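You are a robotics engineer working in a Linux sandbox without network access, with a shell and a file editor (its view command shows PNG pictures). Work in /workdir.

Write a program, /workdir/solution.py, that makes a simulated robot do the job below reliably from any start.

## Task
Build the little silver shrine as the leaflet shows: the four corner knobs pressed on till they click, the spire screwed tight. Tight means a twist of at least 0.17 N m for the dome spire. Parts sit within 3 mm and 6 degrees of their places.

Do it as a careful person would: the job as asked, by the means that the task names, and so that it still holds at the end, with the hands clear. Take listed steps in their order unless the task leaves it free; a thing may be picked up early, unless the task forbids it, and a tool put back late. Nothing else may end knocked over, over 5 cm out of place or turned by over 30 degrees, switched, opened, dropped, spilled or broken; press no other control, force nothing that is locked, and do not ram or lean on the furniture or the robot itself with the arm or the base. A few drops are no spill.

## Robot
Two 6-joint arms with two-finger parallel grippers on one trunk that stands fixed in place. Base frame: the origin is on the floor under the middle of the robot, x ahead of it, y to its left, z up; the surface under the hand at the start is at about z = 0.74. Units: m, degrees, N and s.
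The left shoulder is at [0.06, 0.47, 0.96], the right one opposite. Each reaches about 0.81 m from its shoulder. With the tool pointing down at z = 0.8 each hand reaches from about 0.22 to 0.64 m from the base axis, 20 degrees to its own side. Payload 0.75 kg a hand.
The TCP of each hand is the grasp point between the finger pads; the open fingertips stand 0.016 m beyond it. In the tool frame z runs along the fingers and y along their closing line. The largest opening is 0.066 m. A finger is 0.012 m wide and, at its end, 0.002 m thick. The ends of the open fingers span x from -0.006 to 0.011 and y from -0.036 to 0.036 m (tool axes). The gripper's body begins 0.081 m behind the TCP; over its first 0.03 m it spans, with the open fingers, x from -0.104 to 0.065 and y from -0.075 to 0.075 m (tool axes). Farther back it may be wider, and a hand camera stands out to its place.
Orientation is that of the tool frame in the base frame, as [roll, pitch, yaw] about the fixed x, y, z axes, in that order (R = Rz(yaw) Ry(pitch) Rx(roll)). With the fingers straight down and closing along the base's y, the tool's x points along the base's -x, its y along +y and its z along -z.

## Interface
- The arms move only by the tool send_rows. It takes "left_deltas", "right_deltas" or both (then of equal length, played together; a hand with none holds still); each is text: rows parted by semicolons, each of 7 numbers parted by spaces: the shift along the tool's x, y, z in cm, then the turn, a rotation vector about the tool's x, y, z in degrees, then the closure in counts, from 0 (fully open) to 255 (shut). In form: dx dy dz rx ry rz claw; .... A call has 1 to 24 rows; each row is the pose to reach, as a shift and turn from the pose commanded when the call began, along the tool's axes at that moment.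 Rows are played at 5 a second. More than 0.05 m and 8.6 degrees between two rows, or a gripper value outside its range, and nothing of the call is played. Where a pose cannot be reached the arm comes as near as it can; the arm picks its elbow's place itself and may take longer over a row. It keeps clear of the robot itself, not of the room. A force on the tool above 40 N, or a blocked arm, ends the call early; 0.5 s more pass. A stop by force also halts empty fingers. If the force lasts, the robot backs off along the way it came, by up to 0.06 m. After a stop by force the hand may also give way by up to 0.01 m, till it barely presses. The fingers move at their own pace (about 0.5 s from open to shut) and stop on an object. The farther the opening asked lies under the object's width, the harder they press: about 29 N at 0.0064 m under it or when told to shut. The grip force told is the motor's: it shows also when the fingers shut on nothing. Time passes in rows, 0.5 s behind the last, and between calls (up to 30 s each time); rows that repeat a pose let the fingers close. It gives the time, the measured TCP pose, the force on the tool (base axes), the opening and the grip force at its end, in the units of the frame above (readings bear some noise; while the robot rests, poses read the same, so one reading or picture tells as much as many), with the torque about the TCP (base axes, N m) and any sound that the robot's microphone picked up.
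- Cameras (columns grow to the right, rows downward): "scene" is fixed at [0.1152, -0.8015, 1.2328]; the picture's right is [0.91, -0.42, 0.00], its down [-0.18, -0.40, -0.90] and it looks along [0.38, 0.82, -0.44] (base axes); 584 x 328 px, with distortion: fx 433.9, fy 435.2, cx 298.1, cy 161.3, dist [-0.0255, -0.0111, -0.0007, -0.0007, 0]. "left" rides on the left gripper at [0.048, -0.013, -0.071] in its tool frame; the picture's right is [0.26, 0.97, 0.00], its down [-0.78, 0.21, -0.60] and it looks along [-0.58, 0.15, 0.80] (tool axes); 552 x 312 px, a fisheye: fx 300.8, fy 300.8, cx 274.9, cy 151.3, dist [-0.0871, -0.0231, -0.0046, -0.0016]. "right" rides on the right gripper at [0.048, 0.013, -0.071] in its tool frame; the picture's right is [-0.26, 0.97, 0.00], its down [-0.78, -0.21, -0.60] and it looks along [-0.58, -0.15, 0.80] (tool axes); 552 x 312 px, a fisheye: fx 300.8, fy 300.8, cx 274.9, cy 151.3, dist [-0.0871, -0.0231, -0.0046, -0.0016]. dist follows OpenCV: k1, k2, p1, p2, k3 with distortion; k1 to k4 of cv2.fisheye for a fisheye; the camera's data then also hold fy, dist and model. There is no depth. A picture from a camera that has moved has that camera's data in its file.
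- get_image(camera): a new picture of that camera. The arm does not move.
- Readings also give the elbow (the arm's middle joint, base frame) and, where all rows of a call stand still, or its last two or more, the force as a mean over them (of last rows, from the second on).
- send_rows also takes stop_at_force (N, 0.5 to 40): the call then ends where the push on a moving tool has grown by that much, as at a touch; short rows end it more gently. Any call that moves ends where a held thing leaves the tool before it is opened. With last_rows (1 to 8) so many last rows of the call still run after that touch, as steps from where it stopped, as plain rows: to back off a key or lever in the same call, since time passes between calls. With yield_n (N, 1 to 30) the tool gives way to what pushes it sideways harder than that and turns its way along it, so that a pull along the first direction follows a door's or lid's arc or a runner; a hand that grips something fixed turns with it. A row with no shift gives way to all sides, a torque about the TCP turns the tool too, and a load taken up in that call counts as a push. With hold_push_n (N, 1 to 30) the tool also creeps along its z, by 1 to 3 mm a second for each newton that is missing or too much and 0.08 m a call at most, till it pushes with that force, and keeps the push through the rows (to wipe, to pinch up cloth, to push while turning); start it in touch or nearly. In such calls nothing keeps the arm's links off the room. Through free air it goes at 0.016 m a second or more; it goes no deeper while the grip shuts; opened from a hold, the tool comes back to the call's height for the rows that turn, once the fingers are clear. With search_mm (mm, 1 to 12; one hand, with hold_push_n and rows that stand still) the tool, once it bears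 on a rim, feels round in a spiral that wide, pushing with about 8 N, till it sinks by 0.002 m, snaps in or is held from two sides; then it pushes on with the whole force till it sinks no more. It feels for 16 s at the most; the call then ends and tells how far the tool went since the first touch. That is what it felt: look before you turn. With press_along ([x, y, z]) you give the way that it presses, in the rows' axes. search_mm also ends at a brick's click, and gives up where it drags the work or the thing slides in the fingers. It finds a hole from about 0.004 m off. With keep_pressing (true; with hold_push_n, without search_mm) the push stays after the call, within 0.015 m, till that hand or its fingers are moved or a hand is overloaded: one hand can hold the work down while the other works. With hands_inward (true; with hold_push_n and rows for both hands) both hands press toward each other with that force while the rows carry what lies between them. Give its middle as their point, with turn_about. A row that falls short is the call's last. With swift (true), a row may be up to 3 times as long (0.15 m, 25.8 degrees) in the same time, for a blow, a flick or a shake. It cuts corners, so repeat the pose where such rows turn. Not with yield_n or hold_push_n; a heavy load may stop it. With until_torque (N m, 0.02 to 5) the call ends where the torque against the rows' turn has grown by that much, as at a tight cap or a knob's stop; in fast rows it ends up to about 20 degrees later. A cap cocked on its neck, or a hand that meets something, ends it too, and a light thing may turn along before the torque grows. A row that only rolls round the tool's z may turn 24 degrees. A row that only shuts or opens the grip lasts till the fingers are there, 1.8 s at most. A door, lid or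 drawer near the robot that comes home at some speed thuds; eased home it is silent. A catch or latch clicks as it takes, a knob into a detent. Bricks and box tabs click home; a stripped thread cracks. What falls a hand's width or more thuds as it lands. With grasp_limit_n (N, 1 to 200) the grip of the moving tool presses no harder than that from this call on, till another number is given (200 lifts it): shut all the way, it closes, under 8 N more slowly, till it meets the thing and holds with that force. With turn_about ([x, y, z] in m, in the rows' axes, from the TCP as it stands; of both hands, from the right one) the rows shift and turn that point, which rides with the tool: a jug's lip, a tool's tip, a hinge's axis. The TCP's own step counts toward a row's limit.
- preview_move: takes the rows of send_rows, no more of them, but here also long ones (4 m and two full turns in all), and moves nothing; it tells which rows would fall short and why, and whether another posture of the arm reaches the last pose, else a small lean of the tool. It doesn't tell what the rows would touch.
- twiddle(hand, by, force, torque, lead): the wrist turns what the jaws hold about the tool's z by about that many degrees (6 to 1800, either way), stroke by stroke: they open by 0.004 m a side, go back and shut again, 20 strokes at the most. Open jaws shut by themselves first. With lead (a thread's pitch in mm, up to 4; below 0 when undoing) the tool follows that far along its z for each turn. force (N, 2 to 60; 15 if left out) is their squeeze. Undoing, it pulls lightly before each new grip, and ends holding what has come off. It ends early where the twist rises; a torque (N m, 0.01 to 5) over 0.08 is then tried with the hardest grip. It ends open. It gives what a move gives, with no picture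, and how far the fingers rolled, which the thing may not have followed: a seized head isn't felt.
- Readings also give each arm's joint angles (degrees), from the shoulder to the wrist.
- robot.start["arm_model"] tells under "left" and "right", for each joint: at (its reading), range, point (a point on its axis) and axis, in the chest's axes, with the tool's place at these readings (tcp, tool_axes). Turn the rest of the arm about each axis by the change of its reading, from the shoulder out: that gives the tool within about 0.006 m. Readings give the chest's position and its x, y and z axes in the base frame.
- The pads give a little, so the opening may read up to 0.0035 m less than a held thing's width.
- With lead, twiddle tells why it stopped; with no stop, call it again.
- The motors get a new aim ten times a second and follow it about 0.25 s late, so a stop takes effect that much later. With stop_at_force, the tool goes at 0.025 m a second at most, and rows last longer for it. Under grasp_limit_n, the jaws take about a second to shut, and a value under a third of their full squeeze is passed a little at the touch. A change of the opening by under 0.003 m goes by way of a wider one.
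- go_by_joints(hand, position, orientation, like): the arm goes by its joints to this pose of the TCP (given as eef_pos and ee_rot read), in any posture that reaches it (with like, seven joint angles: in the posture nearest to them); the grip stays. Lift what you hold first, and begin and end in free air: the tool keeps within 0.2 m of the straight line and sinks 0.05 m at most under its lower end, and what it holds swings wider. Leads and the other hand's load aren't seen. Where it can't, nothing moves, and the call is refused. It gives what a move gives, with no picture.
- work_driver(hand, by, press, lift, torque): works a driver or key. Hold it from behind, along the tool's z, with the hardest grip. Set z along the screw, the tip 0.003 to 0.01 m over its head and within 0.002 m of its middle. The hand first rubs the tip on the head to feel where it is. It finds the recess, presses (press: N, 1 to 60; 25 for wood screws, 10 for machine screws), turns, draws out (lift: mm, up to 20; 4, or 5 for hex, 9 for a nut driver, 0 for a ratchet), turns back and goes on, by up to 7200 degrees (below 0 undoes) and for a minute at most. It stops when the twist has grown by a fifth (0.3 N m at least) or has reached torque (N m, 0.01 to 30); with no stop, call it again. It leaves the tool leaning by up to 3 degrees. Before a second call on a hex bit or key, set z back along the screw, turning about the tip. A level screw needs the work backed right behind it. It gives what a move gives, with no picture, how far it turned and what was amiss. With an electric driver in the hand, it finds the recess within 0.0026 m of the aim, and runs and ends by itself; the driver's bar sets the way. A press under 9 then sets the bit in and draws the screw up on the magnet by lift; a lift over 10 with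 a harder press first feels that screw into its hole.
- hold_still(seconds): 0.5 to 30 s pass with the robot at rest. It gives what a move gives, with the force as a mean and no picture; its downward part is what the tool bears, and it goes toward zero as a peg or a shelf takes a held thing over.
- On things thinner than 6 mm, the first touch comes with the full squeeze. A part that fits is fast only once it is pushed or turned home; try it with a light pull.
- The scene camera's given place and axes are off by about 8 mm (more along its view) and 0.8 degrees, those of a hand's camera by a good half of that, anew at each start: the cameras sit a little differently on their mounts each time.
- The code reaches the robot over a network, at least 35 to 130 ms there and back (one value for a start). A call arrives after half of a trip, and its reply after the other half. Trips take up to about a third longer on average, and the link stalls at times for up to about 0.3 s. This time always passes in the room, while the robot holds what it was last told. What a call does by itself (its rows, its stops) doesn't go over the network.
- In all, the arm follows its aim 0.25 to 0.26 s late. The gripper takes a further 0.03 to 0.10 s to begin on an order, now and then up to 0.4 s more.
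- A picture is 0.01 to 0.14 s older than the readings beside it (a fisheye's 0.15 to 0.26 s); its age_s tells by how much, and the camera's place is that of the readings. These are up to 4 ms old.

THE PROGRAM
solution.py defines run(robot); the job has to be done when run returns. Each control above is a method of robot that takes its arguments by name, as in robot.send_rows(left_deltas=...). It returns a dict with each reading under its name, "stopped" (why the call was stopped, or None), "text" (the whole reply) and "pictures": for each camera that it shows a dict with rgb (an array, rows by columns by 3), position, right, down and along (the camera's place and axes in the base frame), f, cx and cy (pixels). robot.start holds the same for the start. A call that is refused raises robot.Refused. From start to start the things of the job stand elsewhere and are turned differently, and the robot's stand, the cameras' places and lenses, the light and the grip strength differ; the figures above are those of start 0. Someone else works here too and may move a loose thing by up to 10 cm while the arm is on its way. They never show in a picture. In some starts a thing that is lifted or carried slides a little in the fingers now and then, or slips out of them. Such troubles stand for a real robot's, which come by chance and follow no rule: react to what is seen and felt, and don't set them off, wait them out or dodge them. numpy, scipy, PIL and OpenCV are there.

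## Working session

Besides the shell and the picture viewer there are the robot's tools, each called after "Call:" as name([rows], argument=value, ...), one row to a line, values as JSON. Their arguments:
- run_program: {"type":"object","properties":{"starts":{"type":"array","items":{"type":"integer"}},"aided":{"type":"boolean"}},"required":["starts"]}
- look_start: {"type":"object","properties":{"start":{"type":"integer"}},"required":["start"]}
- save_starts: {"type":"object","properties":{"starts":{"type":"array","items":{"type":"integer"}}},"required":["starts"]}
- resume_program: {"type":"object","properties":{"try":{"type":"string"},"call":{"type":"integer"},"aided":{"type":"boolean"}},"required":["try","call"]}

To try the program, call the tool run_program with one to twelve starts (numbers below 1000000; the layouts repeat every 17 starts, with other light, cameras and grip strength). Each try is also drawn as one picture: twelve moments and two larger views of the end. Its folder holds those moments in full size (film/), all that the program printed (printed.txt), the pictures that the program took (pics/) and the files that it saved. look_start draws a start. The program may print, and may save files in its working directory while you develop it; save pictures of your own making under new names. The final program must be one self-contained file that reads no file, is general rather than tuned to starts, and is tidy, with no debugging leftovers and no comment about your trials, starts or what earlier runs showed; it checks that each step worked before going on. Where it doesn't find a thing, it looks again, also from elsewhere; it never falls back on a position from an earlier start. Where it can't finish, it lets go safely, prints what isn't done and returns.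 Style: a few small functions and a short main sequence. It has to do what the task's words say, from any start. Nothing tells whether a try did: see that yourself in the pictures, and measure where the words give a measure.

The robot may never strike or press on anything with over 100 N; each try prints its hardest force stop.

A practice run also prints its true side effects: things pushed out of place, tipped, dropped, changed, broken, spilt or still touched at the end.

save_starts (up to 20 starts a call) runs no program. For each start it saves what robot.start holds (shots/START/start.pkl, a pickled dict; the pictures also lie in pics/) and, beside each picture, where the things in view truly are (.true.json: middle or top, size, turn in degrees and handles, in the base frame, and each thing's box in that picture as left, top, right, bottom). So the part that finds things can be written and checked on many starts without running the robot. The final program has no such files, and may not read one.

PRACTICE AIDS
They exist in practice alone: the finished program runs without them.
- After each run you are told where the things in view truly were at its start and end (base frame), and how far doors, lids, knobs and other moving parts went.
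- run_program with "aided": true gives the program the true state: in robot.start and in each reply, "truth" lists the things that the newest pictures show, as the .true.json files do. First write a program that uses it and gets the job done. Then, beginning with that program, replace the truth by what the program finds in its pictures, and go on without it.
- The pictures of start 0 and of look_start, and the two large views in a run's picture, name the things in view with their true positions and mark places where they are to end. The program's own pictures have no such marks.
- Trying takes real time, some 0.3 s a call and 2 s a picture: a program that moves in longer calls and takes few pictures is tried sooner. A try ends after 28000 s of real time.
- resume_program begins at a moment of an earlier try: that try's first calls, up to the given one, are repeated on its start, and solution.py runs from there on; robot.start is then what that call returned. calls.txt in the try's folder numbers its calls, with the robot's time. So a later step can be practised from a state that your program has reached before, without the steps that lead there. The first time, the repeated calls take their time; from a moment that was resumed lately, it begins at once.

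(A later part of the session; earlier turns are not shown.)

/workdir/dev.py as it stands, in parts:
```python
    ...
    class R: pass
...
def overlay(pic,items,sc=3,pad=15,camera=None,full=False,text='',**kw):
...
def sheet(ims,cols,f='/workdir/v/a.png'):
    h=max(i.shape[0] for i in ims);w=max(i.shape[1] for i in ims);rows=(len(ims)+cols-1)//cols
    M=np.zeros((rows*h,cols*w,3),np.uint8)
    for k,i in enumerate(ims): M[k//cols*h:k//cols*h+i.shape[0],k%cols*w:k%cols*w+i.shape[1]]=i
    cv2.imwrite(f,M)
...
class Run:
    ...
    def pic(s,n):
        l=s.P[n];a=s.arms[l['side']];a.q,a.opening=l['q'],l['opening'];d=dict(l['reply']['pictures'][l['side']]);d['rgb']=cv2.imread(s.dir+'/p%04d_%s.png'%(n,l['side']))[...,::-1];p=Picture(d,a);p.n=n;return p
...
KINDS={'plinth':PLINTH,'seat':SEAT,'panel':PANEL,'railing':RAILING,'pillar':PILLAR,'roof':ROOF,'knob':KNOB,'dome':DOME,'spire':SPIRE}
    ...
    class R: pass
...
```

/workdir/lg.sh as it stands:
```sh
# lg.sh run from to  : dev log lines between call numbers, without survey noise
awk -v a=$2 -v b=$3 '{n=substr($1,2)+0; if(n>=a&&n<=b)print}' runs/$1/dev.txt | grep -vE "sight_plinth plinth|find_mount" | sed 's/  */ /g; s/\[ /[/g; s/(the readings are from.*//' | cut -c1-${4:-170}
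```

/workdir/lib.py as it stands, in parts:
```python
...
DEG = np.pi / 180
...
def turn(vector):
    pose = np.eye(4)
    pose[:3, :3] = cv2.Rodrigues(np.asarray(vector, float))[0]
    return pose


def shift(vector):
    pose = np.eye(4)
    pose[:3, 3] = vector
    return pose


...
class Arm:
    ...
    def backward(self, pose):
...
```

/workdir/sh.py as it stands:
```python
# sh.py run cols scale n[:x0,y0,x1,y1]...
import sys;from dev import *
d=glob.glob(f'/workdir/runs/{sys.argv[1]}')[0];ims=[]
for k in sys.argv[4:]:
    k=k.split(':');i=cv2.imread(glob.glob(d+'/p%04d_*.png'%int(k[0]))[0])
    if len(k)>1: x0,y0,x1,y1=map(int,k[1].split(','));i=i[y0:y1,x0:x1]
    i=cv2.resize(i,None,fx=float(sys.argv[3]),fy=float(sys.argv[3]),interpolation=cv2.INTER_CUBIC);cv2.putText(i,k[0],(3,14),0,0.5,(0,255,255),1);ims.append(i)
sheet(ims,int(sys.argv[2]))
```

```bash
cd /workdir && cat > st3.py <<'E'
import sys
from dev import *
ims=[]
for a in sys.argv[3:]:
    r,n=a.split(':');n=int(n);R=Run(r)
    F=[l for l in R.L if l['call']=='tag' and l['name']=='fit' and l['pic']==n];p=R.pic(n);im=[]
    f=[l for l in F if l['who']=='see_held'][0];k=KINDS[f['kind'].split()[-1]]
    o=overlay(p,[(k.shape,f['pose'])],sc=float(sys.argv[2]).__int__(),pad=35,camera=p.arm.mount,text='%s %.2f'%(a,f['score']))
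    ims.append(o)
sheet(ims,int(sys.argv[1]))
E
OMP_NUM_THREADS=1 python3 st3.py 4 2 011_start2:452 011_start2:454 011_start1:472 011_start9:418 011_start9:449 011_start13:462 011_start8:145 011_start2:153 2>&1 | tail -3; bash lg.sh 011_start13 446 475 150 | grep -v stir
```

```text
    l=s.P[n];a=s.arms[l['side']];a.q,a.opening=l['q'],l['opening'];d=dict(l['reply']['pictures'][l['side']]);d['rgb']=cv2.imread(s.dir+'/p%04d_%s.png'%(n,l['side']))[...,::-1];p=Picture(d,a);p.n=n;return p
      ~~~^^^
KeyError: 452
[449] see_base roof 0.65 0.56 [0.04 1.15 -0.14 -0.66 0.51 -1.6 ]
[449] check_seated corner knob 0.68 0.67 [-0.41 0.58 -0.78 -0.08 0.08 0.06]
[449] seated [0.457, -0.12, 0.894] TRUE [0.453, -0.121, 0.895] y-85.0 t0 TRUE [0.421, -0.166, 0.771] y86.0 t0
[449] == corner knob right onto roof from [547. -261. 752.] to [383. -114. 881.] cost 5.6 skew 0 lean 0/0 t=858 cpu 5
[452] fit_from corner knob 0.93 1.00 [-0.3 1.51 -0.14 -0.19 -0.02 -0.01]
[452] fit_from corner knob 0.93 1.00 [-0.3 1.51 -0.14 -0.19 -0.02 -0.01]
[452] loose [0.547, -0.259, 0.765] TRUE [0.543, -0.262, 0.765] y-162.0 t0
[458] shut 13.8 [1.4 -0.23 -2.32 -0.42 -0.27 0.54] [-7.8 -4.6 2.6]
[460] see_held corner knob 1.00 0.47 [-0.51 -0.12 -0.7 0.12 1.17 -0.01]
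[460] see_held corner knob 0.97 0.48 [-0.73 -0.23 -0.14 0.16 1.93 -0.01]
[460] held at [3.3 -0.1 8.17] open 13.8
[462] see_held corner knob 1.00 0.47 [-0.31 -0.11 -0.17 -0.09 -0.35 0.02]
[462] see_held corner knob 1.00 0.47 [-0.28 -0.08 -0.26 -0.16 -0.47 0.08]
[462] held at [3.05 -0.23 7.99] open 13.8
[462] see_base roof 0.56 0.51 [2.38 -3.28 0.39 0.19 -0.93 0.09]
[464] see_held corner knob 1.00 0.47 [0.06 0.03 -0.05 -0.02 0.03 0.02]
[464] see_held corner knob 0.99 0.47 [0.07 0.03 -0.08 -0.02 -0.02 0.05]
[464] held at [3.11 -0.2 7.95] open 13.8
[464] see_base roof 0.45 0.49 [0.38 0.15 0.08 -0.04 0.05 -0.06]
[464] start [1.24 0.18 19.3 ] [0.26 -0.37 0.15] [1.9 1.2 -0.9]
[467] line_up [1.16 0.84 19.33] [0.48 -0.4 0.26] [-0.1 0.3 -1.6]
[468] dip [0.7 -0.38 10.03] [-0.3 0.23 0.3 ] [1.2 1.2 8.6]
[472] # send_rows None ['heard: pop']
[472] sink False
[473] slide [-0.03 -0.14 35.22] [0.19 0.07 -0.07] [5.1 6.1 0.7]
[474] see_held corner knob 1.00 0.47 [0.06 0.02 -0.18 0. -0.08 0.01]
[474] see_held corner knob 1.00 0.47 [0.16 0.04 -0.42 0.06 -0.33 0.03]
[474] held at [3.18 -0.17 7.76] open 13.8
[474] see_base roof 0.57 0.52 [-2.26 -0.83 -0.41 0.28 -0.89 0.57]
[475] slide [-2.14 -1.05 17.21] [0.08 -0.12 0.92] [0.4 1.4 -2. ]
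```

```bash
cd /workdir && OMP_NUM_THREADS=1 python3 st3.py 4 2 011_start2:454 011_start1:472 011_start9:418 011_start9:449 011_start13:462 011_start8:408 011_start8:145 011_start2:153 2>&1 | tail -3; cp v/a.png v/b.png; python3 sh.py 011_start13 2 1.3 462 464 474 476
```

```text
(no output)
```

View /workdir/v/b.png

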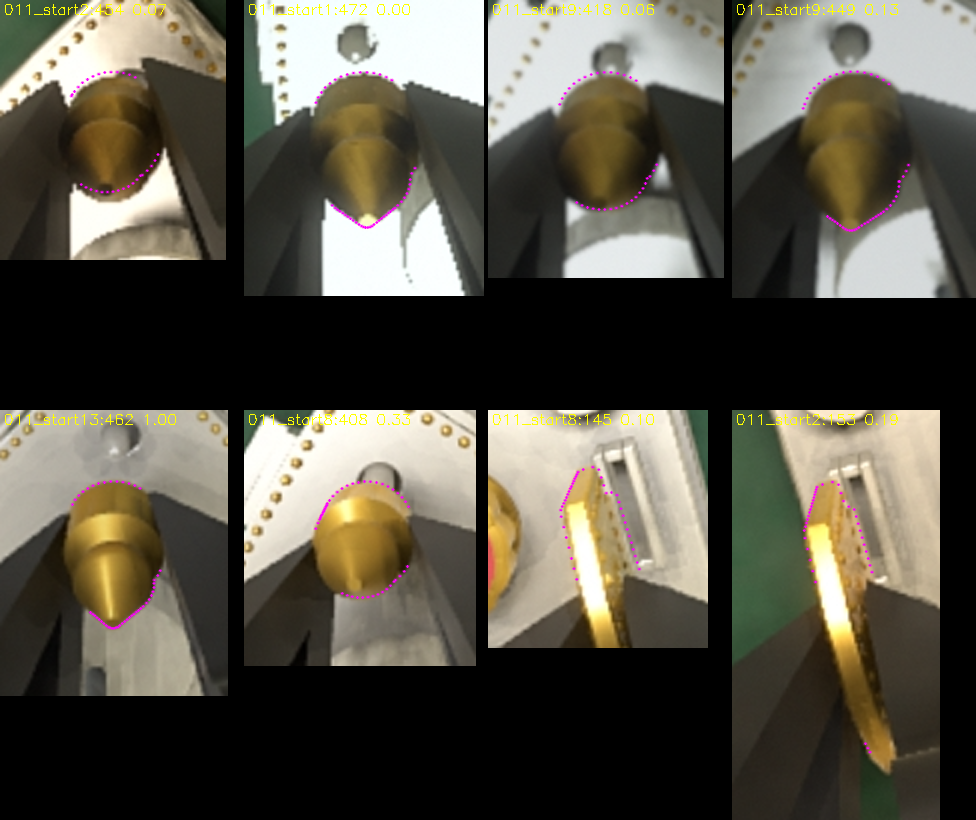

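View /workdir/v/a.png

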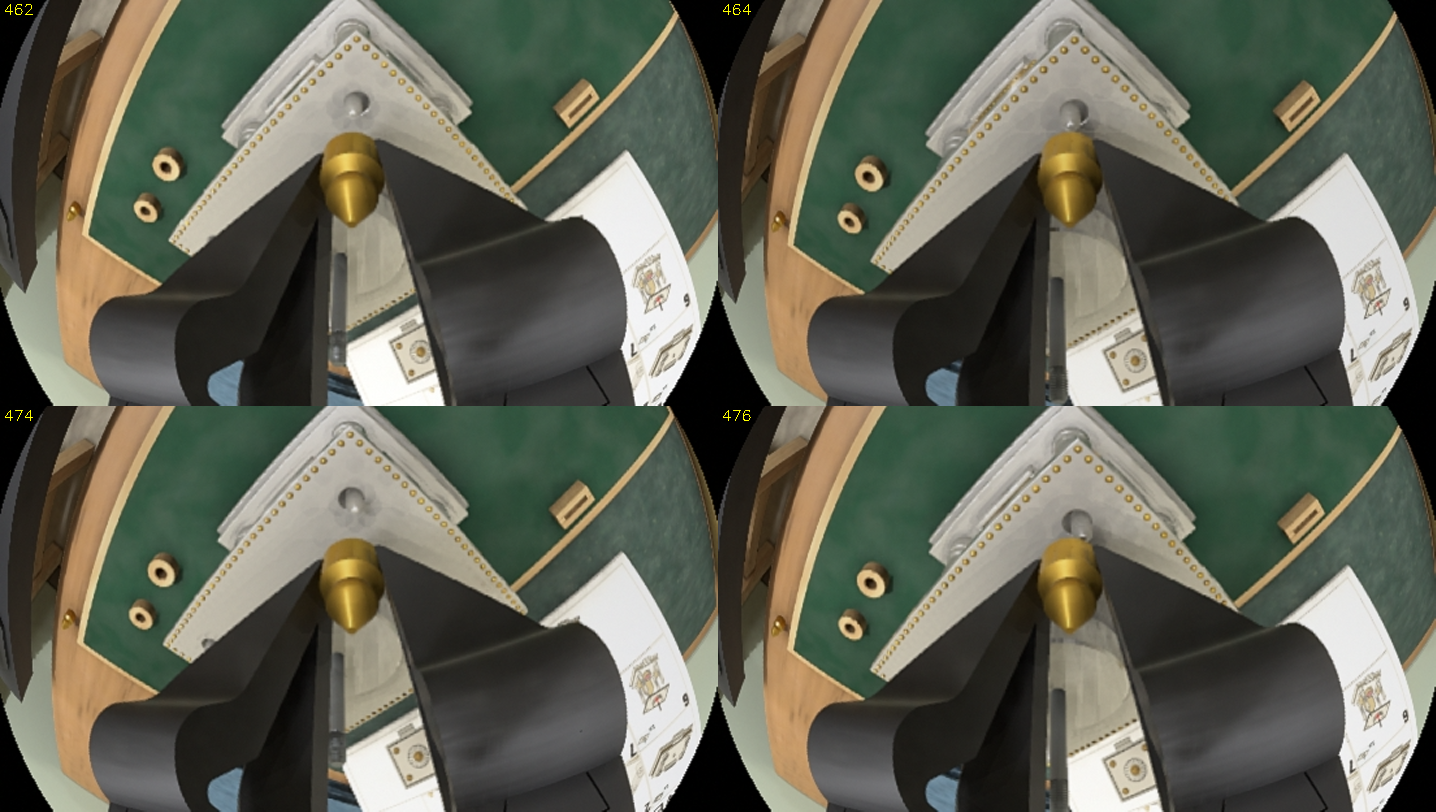

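```bash
cd /workdir && cat q3.py; for r in 011_start1 011_start13 011_start10; do echo $r; grep -A400 "== screw" runs/$r/dev.txt | grep -E "roll|heard|shut" | grep -v "\-8[0-9]\.[0-9] .*{}" | sed 's/  */ /g' | cut -c1-170 | tail -9; done; ls runs/011_start1 | grep -v png
```

```text
from dev import *
import sys
def rd(a,r):
    p=shift(r[a.side+'_eef_pos']);p[:3,:3]=Rotation.from_euler('xyz',r[a.side+'_ee_rot'],degrees=True).as_matrix();return a.backward(p)
R=Run(sys.argv[1]);a=R.arms['right'];aim=None;n0,n1=int(sys.argv[2]),int(sys.argv[3]);full=len(sys.argv)>4;t=0
np.set_printoptions(precision=1)
for l in R.L:
    if l['call']=='go_by_joints' and l['args']['hand']=='right':
        aim=shift(l['args']['position']);aim[:3,:3]=Rotation.from_euler('xyz',l['args']['orientation'],degrees=True).as_matrix();Q=[a.backward(aim)]
    elif l['call']=='send_rows' and 'right_deltas' in l['args']:
        rows=np.array([[float(x) for x in t.split()] for t in l['args']['right_deltas'].split(';')])
        A=[aim@shift(r[:3]/100)@turn(r[3:6]*DEG) for r in rows];Q=[a.backward(x) for x in A];aim=A[-1]
    else:continue
    r=l['reply']
    if n0<=l['n']<=n1:
        if full:
            for q in Q[:9]:print('        aim',q/DEG)
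        print(l['n'],l['call'][:4],len(Q),'dt %.1f'%(r['time_s']-t),'aim',Q[-1]/DEG,'q',rd(a,r)/DEG,a.forward(rd(a,r))[:3,3]/MM,r['right_contact_force'],'w%.1f'%(r['right_gripper_width']*1000),str(r['stopped'] or '')[:17])
    t=r['time_s']
011_start1
[866] roll 87.6 [ 403. -230.6 955.53] [0.7 0. 7.9] [0.04 0.19 0.05] open 24.0 {'until_torque': 0.08}
[873] roll 87.3 [ 403.61 -231.21 955.61] [-3.4 -3.3 3.9] [ 0.19 -0.19 0.06] open 24.1 {'until_torque': 0.08}
[880] roll 87.5 [ 403.32 -230.62 955.11] [-2.8 -1.1 5.3] [ 0.13 -0.1 0.07] open 23.0 {'until_torque': 0.08}
[887] roll 87.3 [ 403.92 -230.83 954.89] [-2.6 -2.9 3.9] [ 0.23 -0.23 0.09] open 23.1 {'until_torque': 0.08}
[894] roll 87.2 [ 404.02 -230.43 954.48] [-4.4 -2.4 2.2] [ 0.15 -0.24 0.04] open 23.3 {'until_torque': 0.08}
[901] roll 87.4 [ 403.72 -230.63 954.15] [-2.9 -1.6 4. ] [ 0.04 -0.02 0.03] open 23.4 {'until_torque': 0.08}
[908] roll 87.6 [ 404.01 -230.22 954.35] [-4.7 -2.6 4.6] [0.1 0.02 0.03] open 23.5 {'until_torque': 0.08}
[915] roll -52.3 [ 404.81 -230.02 954.94] [-3. -1.4 -0.7] [ 0.05 -0.19 -0.18] open 24.0 {'until_torque': 0.08}
[923] roll -75.8 [ 404.81 -230.21 955.54] [-2.9 -1.8 -0.2] [ 0.11 -0.23 0. ] open 23.9 {'until_torque': 0.2}
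011_start13
[780] roll 87.2 [ 419.05 -161.48 956.86] [ 0.3 -1. 9.2] [-0.35 0.13 0.02] open 22.8 {'until_torque': 0.08}
[787] roll 87.2 [ 418.13 -159.98 956.47] [-0.9 1.5 8.8] [-0.3 0.25 0.01] open 23.0 {'until_torque': 0.08}
[794] roll 87.6 [ 419.21 -160.6 955.72] [-2. -2.1 8.1] [0. 0.07 0.06] open 23.4 {'until_torque': 0.08}
[801] roll 87.6 [ 418.48 -160.1 955.31] [-3.9 -1.5 7. ] [-0.22 0.15 0.04] open 23.4 {'until_torque': 0.08}
[808] roll 87.8 [ 419.06 -160.21 954.69] [-4.4 -3.4 6.2] [ 0.08 -0.15 0.03] open 23.8 {'until_torque': 0.08}
[815] roll 87.4 [ 419.03 -159.62 953.67] [-3.6 -1.5 8. ] [-0.17 0.08 0.09] open 23.8 {'until_torque': 0.08}
[822] roll 87.5 [ 419.5 -159.14 952.26] [-1.4 -2.5 8.7] [-0.19 0.04 0.03] open 23.7 {'until_torque': 0.08}
[829] roll -41.1 [ 419.58 -159.05 952.14] [-3.1 -3. -0.1] [ 0.12 -0.18 -0.12] open 22.7 {'until_torque': 0.08}
[837] roll -63.1 [ 419.16 -159.24 951.8 ] [-4.3 -4.9 0.3] [ 0.22 -0.16 0.03] open 22.9 {'until_torque': 0.2}
011_start10
[724] shut 12.9 [-0.83 1. -0.49 -0.56 0.6 0.08] [-1.7 -3.2 0.7]
[725] # send_rows None ['heard: snap']
[736] # send_rows None ['heard: pop']
[736] shut 14.7 [ 0.6 1.23 -0.27 -0.21 0.29 0.25] [-1.9 -1.2 1.2]
[737] # send_rows None ['heard: snap']
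[794] # send_rows None ['heard: snap']
[794] shut 14.2 [ 1.34 0.61 1.02 0. 0.24 -0.47] [-3.6 -3.9 2.4]
[808] shut 14.5 [ 0.59 -0. 0.56 -0.24 0.42 -0.24] [-3.1 -3.1 1.4]
[809] # send_rows None ['heard: snap']
calls.txt
dev.txt
film
log.pkl
pics
printed.txt
solution.py
```

```bash
cd /workdir && cat > q7.py <<'E'
from dev import *
import sys
def rd(a,r):
    p=shift(r[a.side+'_eef_pos']);p[:3,:3]=Rotation.from_euler('xyz',r[a.side+'_ee_rot'],degrees=True).as_matrix();return a.backward(p)
R=Run(sys.argv[1]);a=R.arms['right'];aim=None;n0,n1=int(sys.argv[2]),int(sys.argv[3])
for l in R.L:
    if l['call']=='go_by_joints' and l['args']['hand']=='right':
        aim=shift(l['args']['position']);aim[:3,:3]=Rotation.from_euler('xyz',l['args']['orientation'],degrees=True).as_matrix();Q=[a.backward(aim)]
    elif l['call']=='send_rows' and 'right_deltas' in l['args']:
        rows=np.array([[float(x) for x in t.split()] for t in l['args']['right_deltas'].split(';')])
        A=[aim@shift(r[:3]/100)@turn(r[3:6]*DEG) for r in rows];Q=[a.backward(x) for x in A];aim=A[-1]
    else:continue
    r=l['reply']
    if n0<=l['n']<=n1:
        q=rd(a,r);print(l['n'],len(Q),'j5 aim %.2f q %.2f lag %.2f'%(Q[-1][5]/DEG,q[5]/DEG,(Q[-1]-q)[5]/DEG),'tz',r['right_wrist_torque'][2],'Fz',r['right_contact_force'][2],'w%.1f'%(r['right_gripper_width']*1000),str(r['stopped'] or '')[:60],r.get('heard') or '')
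E
python3 q7.py 011_start1 900 926; python3 q7.py 011_start13 821 839; grep -A400 "== screw" runs/011_start10/dev.txt | grep -E "until_t|heard" | sed 's/  */ /g' | cut -c1-150 | head -14
```

```text
900 3 j5 aim -88.06 q -88.07 lag 0.01 tz 0.0 Fz 9.2 w23.6  
901 23 j5 aim 88.00 q 87.39 lag 0.61 tz 0.03 Fz 4.0 w23.4  
902 3 j5 aim 87.39 q 87.22 lag 0.16 tz -0.01 Fz -1.0 w23.4  
903 3 j5 aim 87.39 q 87.21 lag 0.17 tz -0.04 Fz 1.0 w41.4  
904 9 j5 aim -88.00 q -87.41 lag -0.59 tz 0.04 Fz -1.9 w41.4  
905 1 j5 aim -88.00 q -87.79 lag -0.22 tz -0.04 Fz -0.7 w41.4  
906 3 j5 aim -88.00 q -87.97 lag -0.03 tz -0.06 Fz -0.3 w23.7  
907 3 j5 aim -87.97 q -87.96 lag -0.01 tz 0.0 Fz 5.9 w23.7  
908 22 j5 aim 88.00 q 87.58 lag 0.42 tz 0.03 Fz 4.6 w23.5  
909 3 j5 aim 87.58 q 87.60 lag -0.03 tz -0.03 Fz -0.5 w23.5  
910 3 j5 aim 87.58 q 87.58 lag -0.00 tz 0.04 Fz -2.3 w40.4  
911 9 j5 aim -88.00 q -87.71 lag -0.30 tz -0.01 Fz -2.0 w40.4  
912 1 j5 aim -88.00 q -88.13 lag 0.13 tz 0.0 Fz -0.9 w40.4  
913 3 j5 aim -88.00 q -88.15 lag 0.15 tz 0.04 Fz -0.1 w24.0  
914 3 j5 aim -88.15 q -88.09 lag -0.06 tz 0.05 Fz 4.2 w24.0  
915 23 j5 aim 88.00 q -52.30 lag 140.30 tz -0.18 Fz -0.7 w24.0 stopped in row 6 (right hand): the torque grew by the amount 
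916 1 j5 aim -52.30 q -52.54 lag 0.24 tz 0.02 Fz -2.1 w24.0  
917 3 j5 aim -52.30 q -52.54 lag 0.24 tz -0.01 Fz -1.9 w24.0  
918 3 j5 aim -52.30 q -52.53 lag 0.23 tz 0.0 Fz -1.0 w40.8  
919 2 j5 aim -88.00 q -87.17 lag -0.83 tz -0.01 Fz -1.9 w40.8  
920 1 j5 aim -88.00 q -87.71 lag -0.29 tz 0.01 Fz -0.7 w40.8  
921 3 j5 aim -88.00 q -87.89 lag -0.11 tz 0.03 Fz -0.2 w23.9  
922 3 j5 aim -87.89 q -87.90 lag 0.01 tz -0.03 Fz 6.2 w23.9  
923 20 j5 aim -47.90 q -75.78 lag 27.88 tz 0.0 Fz -0.2 w23.9 stopped in row 8 (right hand): the torque grew by the amount 
924 1 j5 aim -75.78 q -75.88 lag 0.10 tz 0.01 Fz 0.2 w23.9  
925 3 j5 aim -75.78 q -75.95 lag 0.17 tz 0.02 Fz -0.7 w23.9  
926 3 j5 aim -75.78 q -75.86 lag 0.08 tz 0.01 Fz 0.3 w40.9  
821 3 j5 aim -87.93 q -87.92 lag -0.01 tz -0.01 Fz 7.8 w23.7  
822 22 j5 aim 88.00 q 87.54 lag 0.46 tz 0.03 Fz 8.7 w23.7  
823 3 j5 aim 87.54 q 87.64 lag -0.10 tz -0.04 Fz 7.2 w23.7  
824 3 j5 aim 87.54 q 87.72 lag -0.18 tz 0.01 Fz -0.5 w41.0  
825 9 j5 aim -88.00 q -87.66 lag -0.34 tz 0.06 Fz -2.0 w41.0  
826 1 j5 aim -88.00 q -87.76 lag -0.24 tz 0.01 Fz -2.4 w41.0  
827 3 j5 aim -88.00 q -88.04 lag 0.04 tz -0.03 Fz 1.5 w24.1  
828 3 j5 aim -88.04 q -88.05 lag 0.01 tz -0.05 Fz 10.1 w24.1  
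829 23 j5 aim 88.00 q -41.09 lag 129.09 tz -0.12 Fz -0.1 w22.7 stopped in row 7 (right hand): the torque grew by the amount 
830 1 j5 aim -41.09 q -41.22 lag 0.13 tz 0.04 Fz -2.5 w22.7  
831 3 j5 aim -41.09 q -41.22 lag 0.13 tz -0.03 Fz -2.5 w22.7  
832 3 j5 aim -41.09 q -41.09 lag 0.01 tz -0.01 Fz -2.0 w40.9  
833 3 j5 aim -88.00 q -87.67 lag -0.33 tz -0.02 Fz 0.0 w40.9  
834 1 j5 aim -88.00 q -87.97 lag -0.03 tz -0.04 Fz -0.1 w40.9  
835 3 j5 aim -88.00 q -88.02 lag 0.02 tz -0.04 Fz 0.0 w24.0  
836 3 j5 aim -88.02 q -88.02 lag 0.01 tz -0.02 Fz 7.7 w24.0  
837 20 j5 aim -48.02 q -63.08 lag 15.06 tz 0.03 Fz 0.3 w22.9 stopped in row 15 (right hand): the torque grew by the amoun 
838 1 j5 aim -63.08 q -63.23 lag 0.15 tz 0.01 Fz 0.0 w22.9  
839 3 j5 aim -63.08 q -63.24 lag 0.16 tz 0.01 Fz -0.4 w22.9  
[531] roll 87.9 [ 338.77 -186.06 956.34] [-2.2 -2.5 6.6] [0.11 0.01 0.02] open 24.0 {'until_torque': 0.08}
[538] roll 87.7 [ 338.87 -185.37 955.74] [-2.4 -2.8 5.2] [ 0.1 -0.09 0.05] open 24.2 {'until_torque': 0.08}
[545] roll 87.7 [ 339.66 -185.07 954.83] [-0.5 -0.9 7.4] [-0.01 0.13 0.07] open 24.0 {'until_torque': 0.08}
[552] roll 87.5 [ 339.55 -184.77 954.12] [-3. -2.6 4.7] [0.03 0.02 0.06] open 23.3 {'until_torque': 0.08}
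[559] roll 87.5 [ 340.03 -184.58 953.51] [-1.7 -2.2 8.3] [ 0.19 -0.03 0.08] open 22.9 {'until_torque': 0.08}
[566] roll 87.3 [ 339.73 -183.48 952.6 ] [-4.1 -3.2 4.9] [ 0.09 -0.07 0.05] open 23.0 {'until_torque': 0.08}
[573] roll 87.6 [ 340.52 -183.48 951.9 ] [-1.4 -0.9 7.4] [0.04 0.02 0.03] open 22.8 {'until_torque': 0.08}
[580] roll 87.6 [ 340.42 -183.29 951.11] [-1.6 -1.4 6.2] [-0.02 -0.02 0.07] open 23.3 {'until_torque': 0.08}
[587] roll -64.8 [ 341.02 -183.39 951.31] [-2.3 -3.1 0.4] [ 0.15 -0.27 -0.1 ] open 23.3 {'until_torque': 0.08}
[595] # send_rows None ['heard: pop']
[595] roll -49.0 [ 340.33 -182.69 950.91] [-1.3 -0.7 8.7] [ 0.04 -0.07 0.23] open 22.9 {'until_torque': 0.2}
[602] # send_rows stopped in row 6 (right hand): the torque grew by the amount asked; the commanded pose is now the measured one ['heard: pop']
[602] roll -79.9 [ 340.23 -182.49 951.3 ] [-2.4 -1.2 -1.6] [ 0.18 -0.15 0.06] open 23.1 {'until_torque': 0.2}
[643] # send_rows None ['heard: pop, pop']
```

```bash
cd /workdir && python3 q7.py 011_start10 586 604; python3 - <<'E'
from dev import *
for r in ('011_start1','011_start13','011_start10','011_start9'):
    R=Run(r);T=[(l['n'],t) for l in R.L if l['call']=='get_image' for t in l['reply'].get('truth',[]) if t['name'].split()[-1] in('spire',)]
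    print(r,T[-1])
    for nm in('plinth','roof','dome'):
        T=[(l['n'],t['centre'],t['yaw']) for l in R.L if l['call']=='get_image' for t in l['reply'].get('truth',[]) if t['name'].split()[-1]==nm];print('   ',nm,T[-8],T[-1])
E
grep -B6 -A3 "slipped out" runs/011_start10/dev.txt | cut -c1-160
```

```text
586 3 j5 aim -88.01 q -88.02 lag 0.01 tz -0.05 Fz 5.0 w23.4  
587 23 j5 aim 88.00 q -64.75 lag 152.75 tz -0.1 Fz 0.4 w23.3 stopped in row 4 (right hand): the torque grew by the amount 
588 1 j5 aim -64.75 q -64.96 lag 0.21 tz -0.02 Fz 1.9 w23.3  
589 3 j5 aim -64.75 q -64.87 lag 0.12 tz -0.01 Fz 3.1 w23.3  
590 3 j5 aim -64.75 q -64.91 lag 0.16 tz -0.01 Fz 1.3 w41.2  
591 2 j5 aim -88.00 q -87.60 lag -0.40 tz 0.0 Fz -0.8 w41.2  
592 1 j5 aim -88.00 q -87.79 lag -0.21 tz 0.0 Fz -1.1 w41.2  
593 3 j5 aim -88.00 q -87.85 lag -0.15 tz 0.01 Fz -0.7 w24.2  
594 3 j5 aim -87.85 q -87.85 lag 0.00 tz -0.03 Fz 4.9 w24.2  
595 20 j5 aim -47.85 q -48.96 lag 1.12 tz 0.23 Fz 8.7 w22.9  pop
596 3 j5 aim -48.96 q -48.80 lag -0.16 tz 0.01 Fz 0.8 w22.9  
597 3 j5 aim -48.96 q -48.84 lag -0.13 tz 0.0 Fz -0.2 w41.3  
598 2 j5 aim -88.00 q -87.57 lag -0.43 tz -0.02 Fz -1.2 w41.3  
599 1 j5 aim -88.00 q -87.78 lag -0.22 tz -0.01 Fz -0.5 w41.3  
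600 3 j5 aim -88.00 q -88.01 lag 0.01 tz -0.06 Fz -0.1 w23.2  
601 3 j5 aim -88.01 q -88.03 lag 0.03 tz 0.0 Fz 5.1 w23.2  
602 20 j5 aim -48.03 q -79.86 lag 31.83 tz 0.06 Fz -1.6 w23.1 stopped in row 6 (right hand): the torque grew by the amount pop
603 1 j5 aim -79.86 q -79.86 lag 0.00 tz -0.02 Fz 0.4 w23.1  
604 3 j5 aim -79.86 q -79.85 lag -0.01 tz 0.04 Fz 0.2 w23.1  
011_start1 (852, {'name': 'dome spire', 'centre': [0.396, -0.235, 0.963], 'size': [0.025, 0.025, 0.05], 'yaw': 47.0, 'tilt': 0, 'foot_top_z': [0.938, 0.988]})
    plinth (783, [0.398, -0.227, 0.771], 165.0) (852, [0.398, -0.227, 0.771], 165.0)
    roof (783, [0.396, -0.235, 0.911], -16.0) (852, [0.396, -0.235, 0.911], -15.0)
    dome (783, [0.396, -0.234, 0.915], -62.0) (852, [0.395, -0.235, 0.915], -62.0)
011_start13 (765, {'name': 'dome spire', 'centre': [0.412, -0.165, 0.963], 'size': [0.025, 0.025, 0.05], 'yaw': -8.0, 'tilt': 0, 'foot_top_z': [0.938, 0.988]})
    plinth (727, [0.421, -0.166, 0.771], 86.0) (765, [0.421, -0.166, 0.771], 86.0)
    roof (727, [0.412, -0.165, 0.911], -94.0) (765, [0.412, -0.165, 0.911], -94.0)
    dome (727, [0.413, -0.165, 0.915], -172.0) (765, [0.413, -0.164, 0.915], -172.0)
011_start10 (803, {'name': 'dome spire', 'centre': [0.34, -0.185, 0.959], 'size': [0.025, 0.025, 0.05], 'yaw': -1.0, 'tilt': 0, 'foot_top_z': [0.934, 0.984]})
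    plinth (774, [0.348, -0.182, 0.771], 102.0) (803, [0.349, -0.182, 0.771], 102.0)
    roof (774, [0.34, -0.185, 0.911], -78.0) (803, [0.34, -0.185, 0.911], -77.0)
    dome (774, [0.34, -0.185, 0.915], -180.0) (803, [0.34, -0.185, 0.915], -180.0)
011_start9 (1280, {'name': 'dome spire', 'centre': [0.442, -0.098, 0.963], 'size': [0.025, 0.025, 0.05], 'yaw': -125.0, 'tilt': 0, 'foot_top_z': [0.938, 0.988]})
    plinth (1233, [0.439, -0.089, 0.771], -169.0) (1280, [0.439, -0.089, 0.771], -169.0)
    roof (1233, [0.441, -0.099, 0.911], -168.0) (1280, [0.442, -0.098, 0.911], -168.0)
    dome (1233, [0.442, -0.098, 0.915], 85.0) (1280, [0.442, -0.098, 0.915], 84.0)
[434]   seated [0.339, -0.186, 0.917] TRUE [0.34, -0.184, 0.915] y-177.0 t0 TRUE [0.348, -0.182, 0.771] y102.0 t0
[434] == spire right onto roof from [298. -66. 752.] to [ 339. -186.  940.] cost 4.0 skew 0 lean 8/8 t=717 cpu 2
[436]     fit_from spire 0.64 1.00 [-0.54 -0.19 -1.46  0.57  0.17 -0.14]
[436]     fit_from spire 0.64 1.00 [-0.54 -0.19 -1.46  0.57  0.17 -0.14]
[436]   loose [0.298, -0.066, 0.776] TRUE [0.298, -0.065, 0.777] y69.0 t0
[441]   shut 24.2 [-0.01  0.32  0.07 -0.3   0.28  0.02] [-1.6 -1.6  5.2]
[442] !! in pick Trouble('the spire slipped out')
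[442] LET GO
[486] STOCK t=811 cpu 9 16 board [ 256.  -469.5  572.5  166.5] easel [ -0.03 653.39]
[486]    right [ 0.06  0.48 -0.29 -2.07  1.46  2.59] [-0.16  0.09  2.56] [ 1.34  1.26 -9.76  0.19  0.19  0.05]
```

```bash
cd /workdir && python3 q3.py 011_start10 440 445; grep -E "^\[486\].*spire|^\[48[6-9]\] ==" runs/011_start10/dev.txt | cut -c1-150; grep -h "left the tool\|thud" runs/011*/dev.txt | cut -c1-170 | head; grep -h "Trouble" runs/011*/printed.txt | sort | uniq -c | cut -c1-170
```

```text
440 send 3 dt 1.2 aim [ 61.8  41.3  83.2  -3.9  59.3 -42.3] q [ 62.   41.8  83.1  -3.6  59.4 -42.3] [293.3 -55.1 773.3] [-1.3, -1.6, 2.5] w41.1 
441 send 3 dt 1.4 aim [ 61.8  41.3  83.2  -3.9  59.3 -42.3] q [ 61.9  41.8  83.1  -3.6  59.4 -42.5] [293.4 -55.3 773. ] [-1.6, -1.6, 5.2] w24.2 
442 send 7 dt 2.1 aim [ 61.8  37.7  82.4  -3.3  62.6 -43. ] q [ 61.9  39.4  82.3  -3.2  62.5 -42.8] [293.3 -53.6 797.1] [2.9, 4.7, 1.9] w15.4 
443 send 3 dt 1.2 aim [ 61.8  37.7  82.4  -3.3  62.6 -43. ] q [ 61.9  39.4  82.3  -3.2  62.5 -42.8] [293.3 -53.6 797.2] [1.3, 0.7, -1.4] w27.4 
444 send 9 dt 2.4 aim [ 62.5  34.4  78.8  -2.8  69.4 -43.2] q [ 62.4  35.8  79.   -2.7  69.3 -43.1] [291.2 -47.  843. ] [-0.1, 1.2, -0.4] w27.4 
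445 send 24 dt 5.6 aim [ 37.2 -18.2 116.6   1.8  79.   85.2] q [ 37.6 -16.7 116.4   1.6  79.   84.9] [ 271.5 -300.2 1014.4] [4.9, 3.8, 1.5] w65.8 
[486]    spire [0.298, -0.066, 0.777] tilt 0 yaw 0 
[486] == spire right onto roof from [298. -66. 752.] to [ 339. -186.  940.] cost 4.0 skew 0 lean 8/8 t=811 cpu 2
[466]       # send_rows None ['heard: thud']
[505]       # send_rows None ['heard: thud']
      9 Trouble: a knob would not click
      8 Trouble: no side railing was found within reach
      1 Trouble: the corner knob would not go in
      1 Trouble: the fingers missed the centre pin
      8 Trouble: the fingers missed the corner knob
      1 Trouble: the right arm was stopped: stopped in row 3 (right hand): the force on the tool passed its limit at 40 N (the readings are from after the stop); the comm
      2 Trouble: the right arm was stopped: stopped in row 4 (right hand): the force on the tool passed its limit at 40 N (the readings are from after the stop); the comm
      1 Trouble: the right arm was stopped: stopped in row 5 (right hand): the arm was blocked; the commanded pose is now the measured one
      4 Trouble: the right arm was stopped: stopped in row 5 (right hand): the force on the tool passed its limit at 40 N (the readings are from after the stop); the comm
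      1 Trouble: the right arm was stopped: stopped in row 6 (right hand): the arm was blocked; the commanded pose is now the measured one
      3 Trouble: the right arm was stopped: stopped in row 6 (right hand): the force on the tool passed its limit at 40 N (the readings are from after the stop); the comm
      1 Trouble: the roof would not go in
      2 Trouble: the spire is not on its stud
      1 Trouble: the spire slipped out
```

```bash
cd /workdir && grep -n "== side railing" runs/011_start0/dev.txt runs/011_start2/dev.txt runs/011_start6/dev.txt| cut -c1-170 | head -20; bash lg.sh 011_start0 149 185 140 | grep -v fit_from | head -24; python3 q3.py 011_start0 163 172
```

```text
runs/011_start0/dev.txt:819:[240] == side railing right onto plinth from [590. -33. 752.] to [ 404. -224.  777.] cost 32.8 skew -6 lean 37/37 t=520 cpu 1
runs/011_start0/dev.txt:968:[302] == side railing right onto plinth from [592. -36. 752.] to [ 403. -223.  777.] cost 32.9 skew -6 lean 37/37 t=653 cpu 1
runs/011_start0/dev.txt:1498:[445] == side railing right onto plinth from [590. -33. 752.] to [ 404. -224.  777.] cost 44.9 skew -14 lean 31/31 t=1000 cpu 1
runs/011_start0/dev.txt:1889:[546] == side railing right onto plinth from [ 583. -388.  752.] to [ 403. -224.  777.] cost 4.3 skew 0 lean 0/0 t=1237 cpu 0
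runs/011_start2/dev.txt:172:[102] == side railing right onto plinth from [592. -34. 752.] to [ 445. -102.  776.] cost 32.7 skew -6 lean 37/37 t=224 cpu 1
runs/011_start2/dev.txt:196:[137] == side railing right onto plinth from [ 583. -387.  752.] to [ 444. -200.  777.] cost 4.3 skew 0 lean 0/0 t=283 cpu 0
runs/011_start6/dev.txt:705:[264] == side railing right onto plinth from [648. -40. 752.] to [ 427. -188.  777.] cost 69.5 skew -22 lean 43/43 t=576 cpu 1
runs/011_start6/dev.txt:855:[323] == side railing right onto plinth from [644. -43. 752.] to [ 426. -189.  777.] cost 65.4 skew -22 lean 37/37 t=709 cpu 1
runs/011_start6/dev.txt:1245:[421] == side railing right onto plinth from [645. -45. 752.] to [ 423. -189.  777.] cost 65.2 skew -22 lean 37/37 t=947 cpu 1
runs/011_start6/dev.txt:1394:[479] == side railing right onto plinth from [643. -45. 752.] to [ 422. -191.  777.] cost 64.5 skew -18 lean 48/48 t=1079 cpu 2
runs/011_start6/dev.txt:1543:[533] == side railing right onto plinth from [643. -46. 752.] to [ 424. -190.  777.] cost 61.1 skew -18 lean 43/43 t=1206 cpu 1
[149] lean [-0.92 0.8 -1.27] [0.06 0.4 -0.15] [3.5 1.8 10.1]
[149] sink True
[153] see_base plinth 0.81 0.42 [0.33 -0.08 -0.4 -0.3 -0.25 0.03]
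[153] check_seated arched panel 0.49 0.73 [-0.07 0.16 0.19 0.12 0.11 -0.66]
[153] seated [0.345, -0.198, 0.821] TRUE [0.344, -0.196, 0.82] y-64.0 t0 TRUE [0.388, -0.174, 0.771] y116.0 t0
[153] !! in next_move Trouble('no side railing was found within reach')
[153] LET GO
163 send 12 dt 3.4 aim [ -0.  -14.7 117.    0.9  76.2 -99.5] q [  0.1 -14.  117.4   1.   76.4 -99.3] [ 337.9 -466.1  996.4] [2.4, 1.2, -0.7] w65.4 
165 send 7 dt 2.1 aim [ -0.2  12.7  83.2   0.9  82.3 -99.6] q [  0.1  14.   83.5   0.9  82.3 -99.3] [ 488.8 -466.2  998.2] [5.9, -0.8, 2.6] w65.4 
167 send 12 dt 3.2 aim [ -0.3  12.7  83.2   1.   82.1 -34.2] q [ -0.2  13.8  83.6   0.9  82.2 -34.1] [ 488.6 -468.7  998.6] [1.4, 0.0, -1.2] w65.4 
169 send 13 dt 3.3 aim [-0.  12.7 83.2  1.1 82.  35.8] q [-0.1 13.8 83.6  1.  82.1 35.7] [ 488.9 -467.   998.5] [-1.3, 0.0, -0.8] w65.4 
171 send 12 dt 3.2 aim [  0.   12.7  83.2   1.   82.  100.8] q [  0.1  13.9  83.6   0.9  82.  100.8] [ 489.  -466.2  998.2] [-1.9, -0.2, -1.5] w65.4 
```

```bash
cd /workdir && python3 q3.py 011_start0 255 263; echo; python3 q3.py 011_start0 314 319; echo;  python3 q3.py 011_start2 114 119;  bash lg.sh 011_start0 241 262 140 | grep -v fit_from | head -8; bash lg.sh 011_start0 446 460 140 | grep -v fit_from | head -8; python3 sh.py 011_start0 2 1.2 242 304
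```

```text
255 send 5 dt 1.5 aim [ 30.3  65.2  39.2  35.7  52.1 107.2] q [ 30.4  65.3  40.1  35.7  52.  107. ] [592.6 -51.7 794.8] [-1.5, -2.3, 3.2] w18.9 
256 send 3 dt 1.2 aim [ 30.3  65.7  39.2  35.7  52.1 107.2] q [ 30.4  65.9  40.2  35.8  51.9 106.9] [591.2 -52.1 788.1] [-7.9, -3.7, 2.8] w18.9 
257 send 3 dt 1.3 aim [ 30.3  65.7  39.2  35.7  52.1 107.2] q [ 30.5  65.9  40.3  35.8  52.1 106.6] [589.1 -51.2 787.7] [4.2, 2.1, 4.8] w2.6 
258 send 7 dt 1.6 aim [ 30.3  61.5  40.2  34.8  54.  108.4] q [ 30.5  65.3  40.8  35.1  52.4 106.7] [588.1 -53.2 789.6] [2.8, 2.7, -3.4] w2.6 stopped in row 5 
259 go_b 1 dt 0.8 aim [ 30.5  63.3  40.5  35.3  52.3 106.7] q [ 30.5  65.3  40.6  34.9  52.6 106.4] [588.3 -53.1 789.9] [-11.0, -6.1, -4.1] w2.7 
260 send 7 dt 1.3 aim [ 30.5  60.8  40.6  34.1  54.5 108.5] q [ 30.6  64.9  41.2  34.6  52.3 106.2] [587.8 -53.3 790.7] [1.7, 1.6, -2.0] w2.7 stopped in row 4 
261 go_b 1 dt 0.9 aim [ 30.6  63.   40.8  34.8  52.1 106.2] q [ 30.6  65.   41.   34.5  52.4 106. ] [587.9 -53.2 791.1] [-11.3, -6.3, -3.1] w2.7 
262 send 20 dt 4.6 aim [ 16.2 -20.3 122.2   0.8  76.9 100.5] q [ 16.4 -19.2 122.2   0.8  76.8 100.8] [ 299.9 -396.5  996. ] [4.1, 0.2, -0.3] w66.0 

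314 go_b 1 dt 0.8 aim [ 30.3  63.8  39.8  35.8  52.9 106.2] q [ 30.4  65.7  40.   35.3  53.1 105.9] [588.6 -53.4 789.5] [4.9, 3.4, -3.4] w2.8 
315 send 7 dt 1.2 aim [ 30.2  61.3  40.   34.7  55.  107.9] q [ 30.3  65.   41.1  35.2  52.7 105.7] [587.9 -54.9 790.5] [-7.2, -3.4, -4.0] w2.8 stopped in row 4 
316 go_b 1 dt 0.9 aim [ 30.3  63.1  40.7  35.4  52.6 105.7] q [ 30.4  65.   41.1  35.1  52.7 105.4] [588.1 -54.7 790.8] [0.4, 1.4, -2.4] w2.6 
317 send 19 dt 4.5 aim [ 35.1 -21.4 123.2   0.8  77.1 100.4] q [ 35.2 -20.6 123.7   1.   76.7 100.7] [ 256.9 -327.1  994.4] [1.6, 0.5, -2.1] w65.8 
319 send 12 dt 3.2 aim [ 34.9 -21.4 123.2   0.8  77.2  35.4] q [ 34.7 -20.7 123.6   0.9  77.1  35.4] [ 257.3 -329.5  995. ] [1.3, 0.8, 0.5] w65.8 

114 send 2 dt 1.0 aim [ 30.6  63.7  38.8  34.8  53.8 104.8] q [ 30.6  65.5  38.8  34.5  53.5 104.8] [590.9 -49.6 797.9] [5.6, 3.1, -2.4] w19.7 
115 send 3 dt 1.3 aim [ 30.6  65.7  38.8  34.8  53.8 104.8] q [ 30.6  66.4  38.7  34.5  54.  104.9] [587.7 -51.3 787.6] [-1.4, -0.4, 1.4] w19.7 
116 send 3 dt 1.4 aim [ 30.6  65.7  38.8  34.8  53.8 104.8] q [ 30.6  66.5  38.7  34.8  53.9 104.3] [587.6 -51.2 787.4] [-0.3, -0.4, 2.8] w2.5 
117 send 7 dt 2.1 aim [ 30.6  62.1  38.5  33.9  55.9 105.9] q [ 30.6  66.   38.6  33.4  55.  105.5] [586.6 -53.7 790.3] [13.1, 9.6, -11.5] w2.5 
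119 send 24 dt 6.8 aim [42.8 33.6 63.8 -2.2 59.3  2.1] q [42.6 36.6 63.7 -2.  59.2  2.4] [500.1 -73.8 923.9] [11.3, 10.4, -0.1] w2.6 
[244] loose [0.592, -0.038, 0.775] TRUE [0.59, -0.035, 0.775] y-90.0 t0
[257] shut 2.6 [-1.75 1.52 -1.94 -0.29 -0.87 0.8 ] [4.2 2.1 4.8]
[258] # send_rows stopped in row 5 (right hand): the force on the tool passed its limit at 40 N 
[258] !! in slide Trouble('the right arm was stopped: stopped in row 5 (right hand): the force on the tool passed its limit at 40 N 
[258] LET GO
[260] # send_rows stopped in row 4 (right hand): the force on the tool passed its limit at 40 N 
[260] !! in slide Trouble('the right arm was stopped: stopped in row 4 (right hand): the force on the tool passed its limit at 40 N 
[449] loose [0.591, -0.038, 0.774] TRUE [0.59, -0.035, 0.775] y-90.0 t0
[455] shut 3.8 [-1.55 0.82 -1.17 -0.04 -0.42 0.46] [-14.4 -9.1 4.1]
[457] see_held side railing 0.69 0.48 [0.05 -0.92 -1.23 -0.03 0.65 -1.41]
[457] see_held side railing 0.68 0.48 [0.2 -0.36 -2.24 0.13 0.47 -2.23]
[457] held at [2.13 -1.14 11.43] open 2.9
[458] # send_rows stopped in row 4 (right hand): the force on the tool passed its limit at 40 N 
[458] !! in set_in Trouble('the right arm was stopped: stopped in row 4 (right hand): the force on the tool passed its limit at 40 N 
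[458] LET GOTraceback (most recent call last):
  File "/workdir/sh.py", line 5, in <module>
    k=k.split(':');i=cv2.imread(glob.glob(d+'/p%04d_*.png'%int(k[0]))[0])
                                ~~~~~~~~~~~~~~~~~~~~~~~~~~~~~~~~~~~~~^^^
IndexError: list index out of range
```

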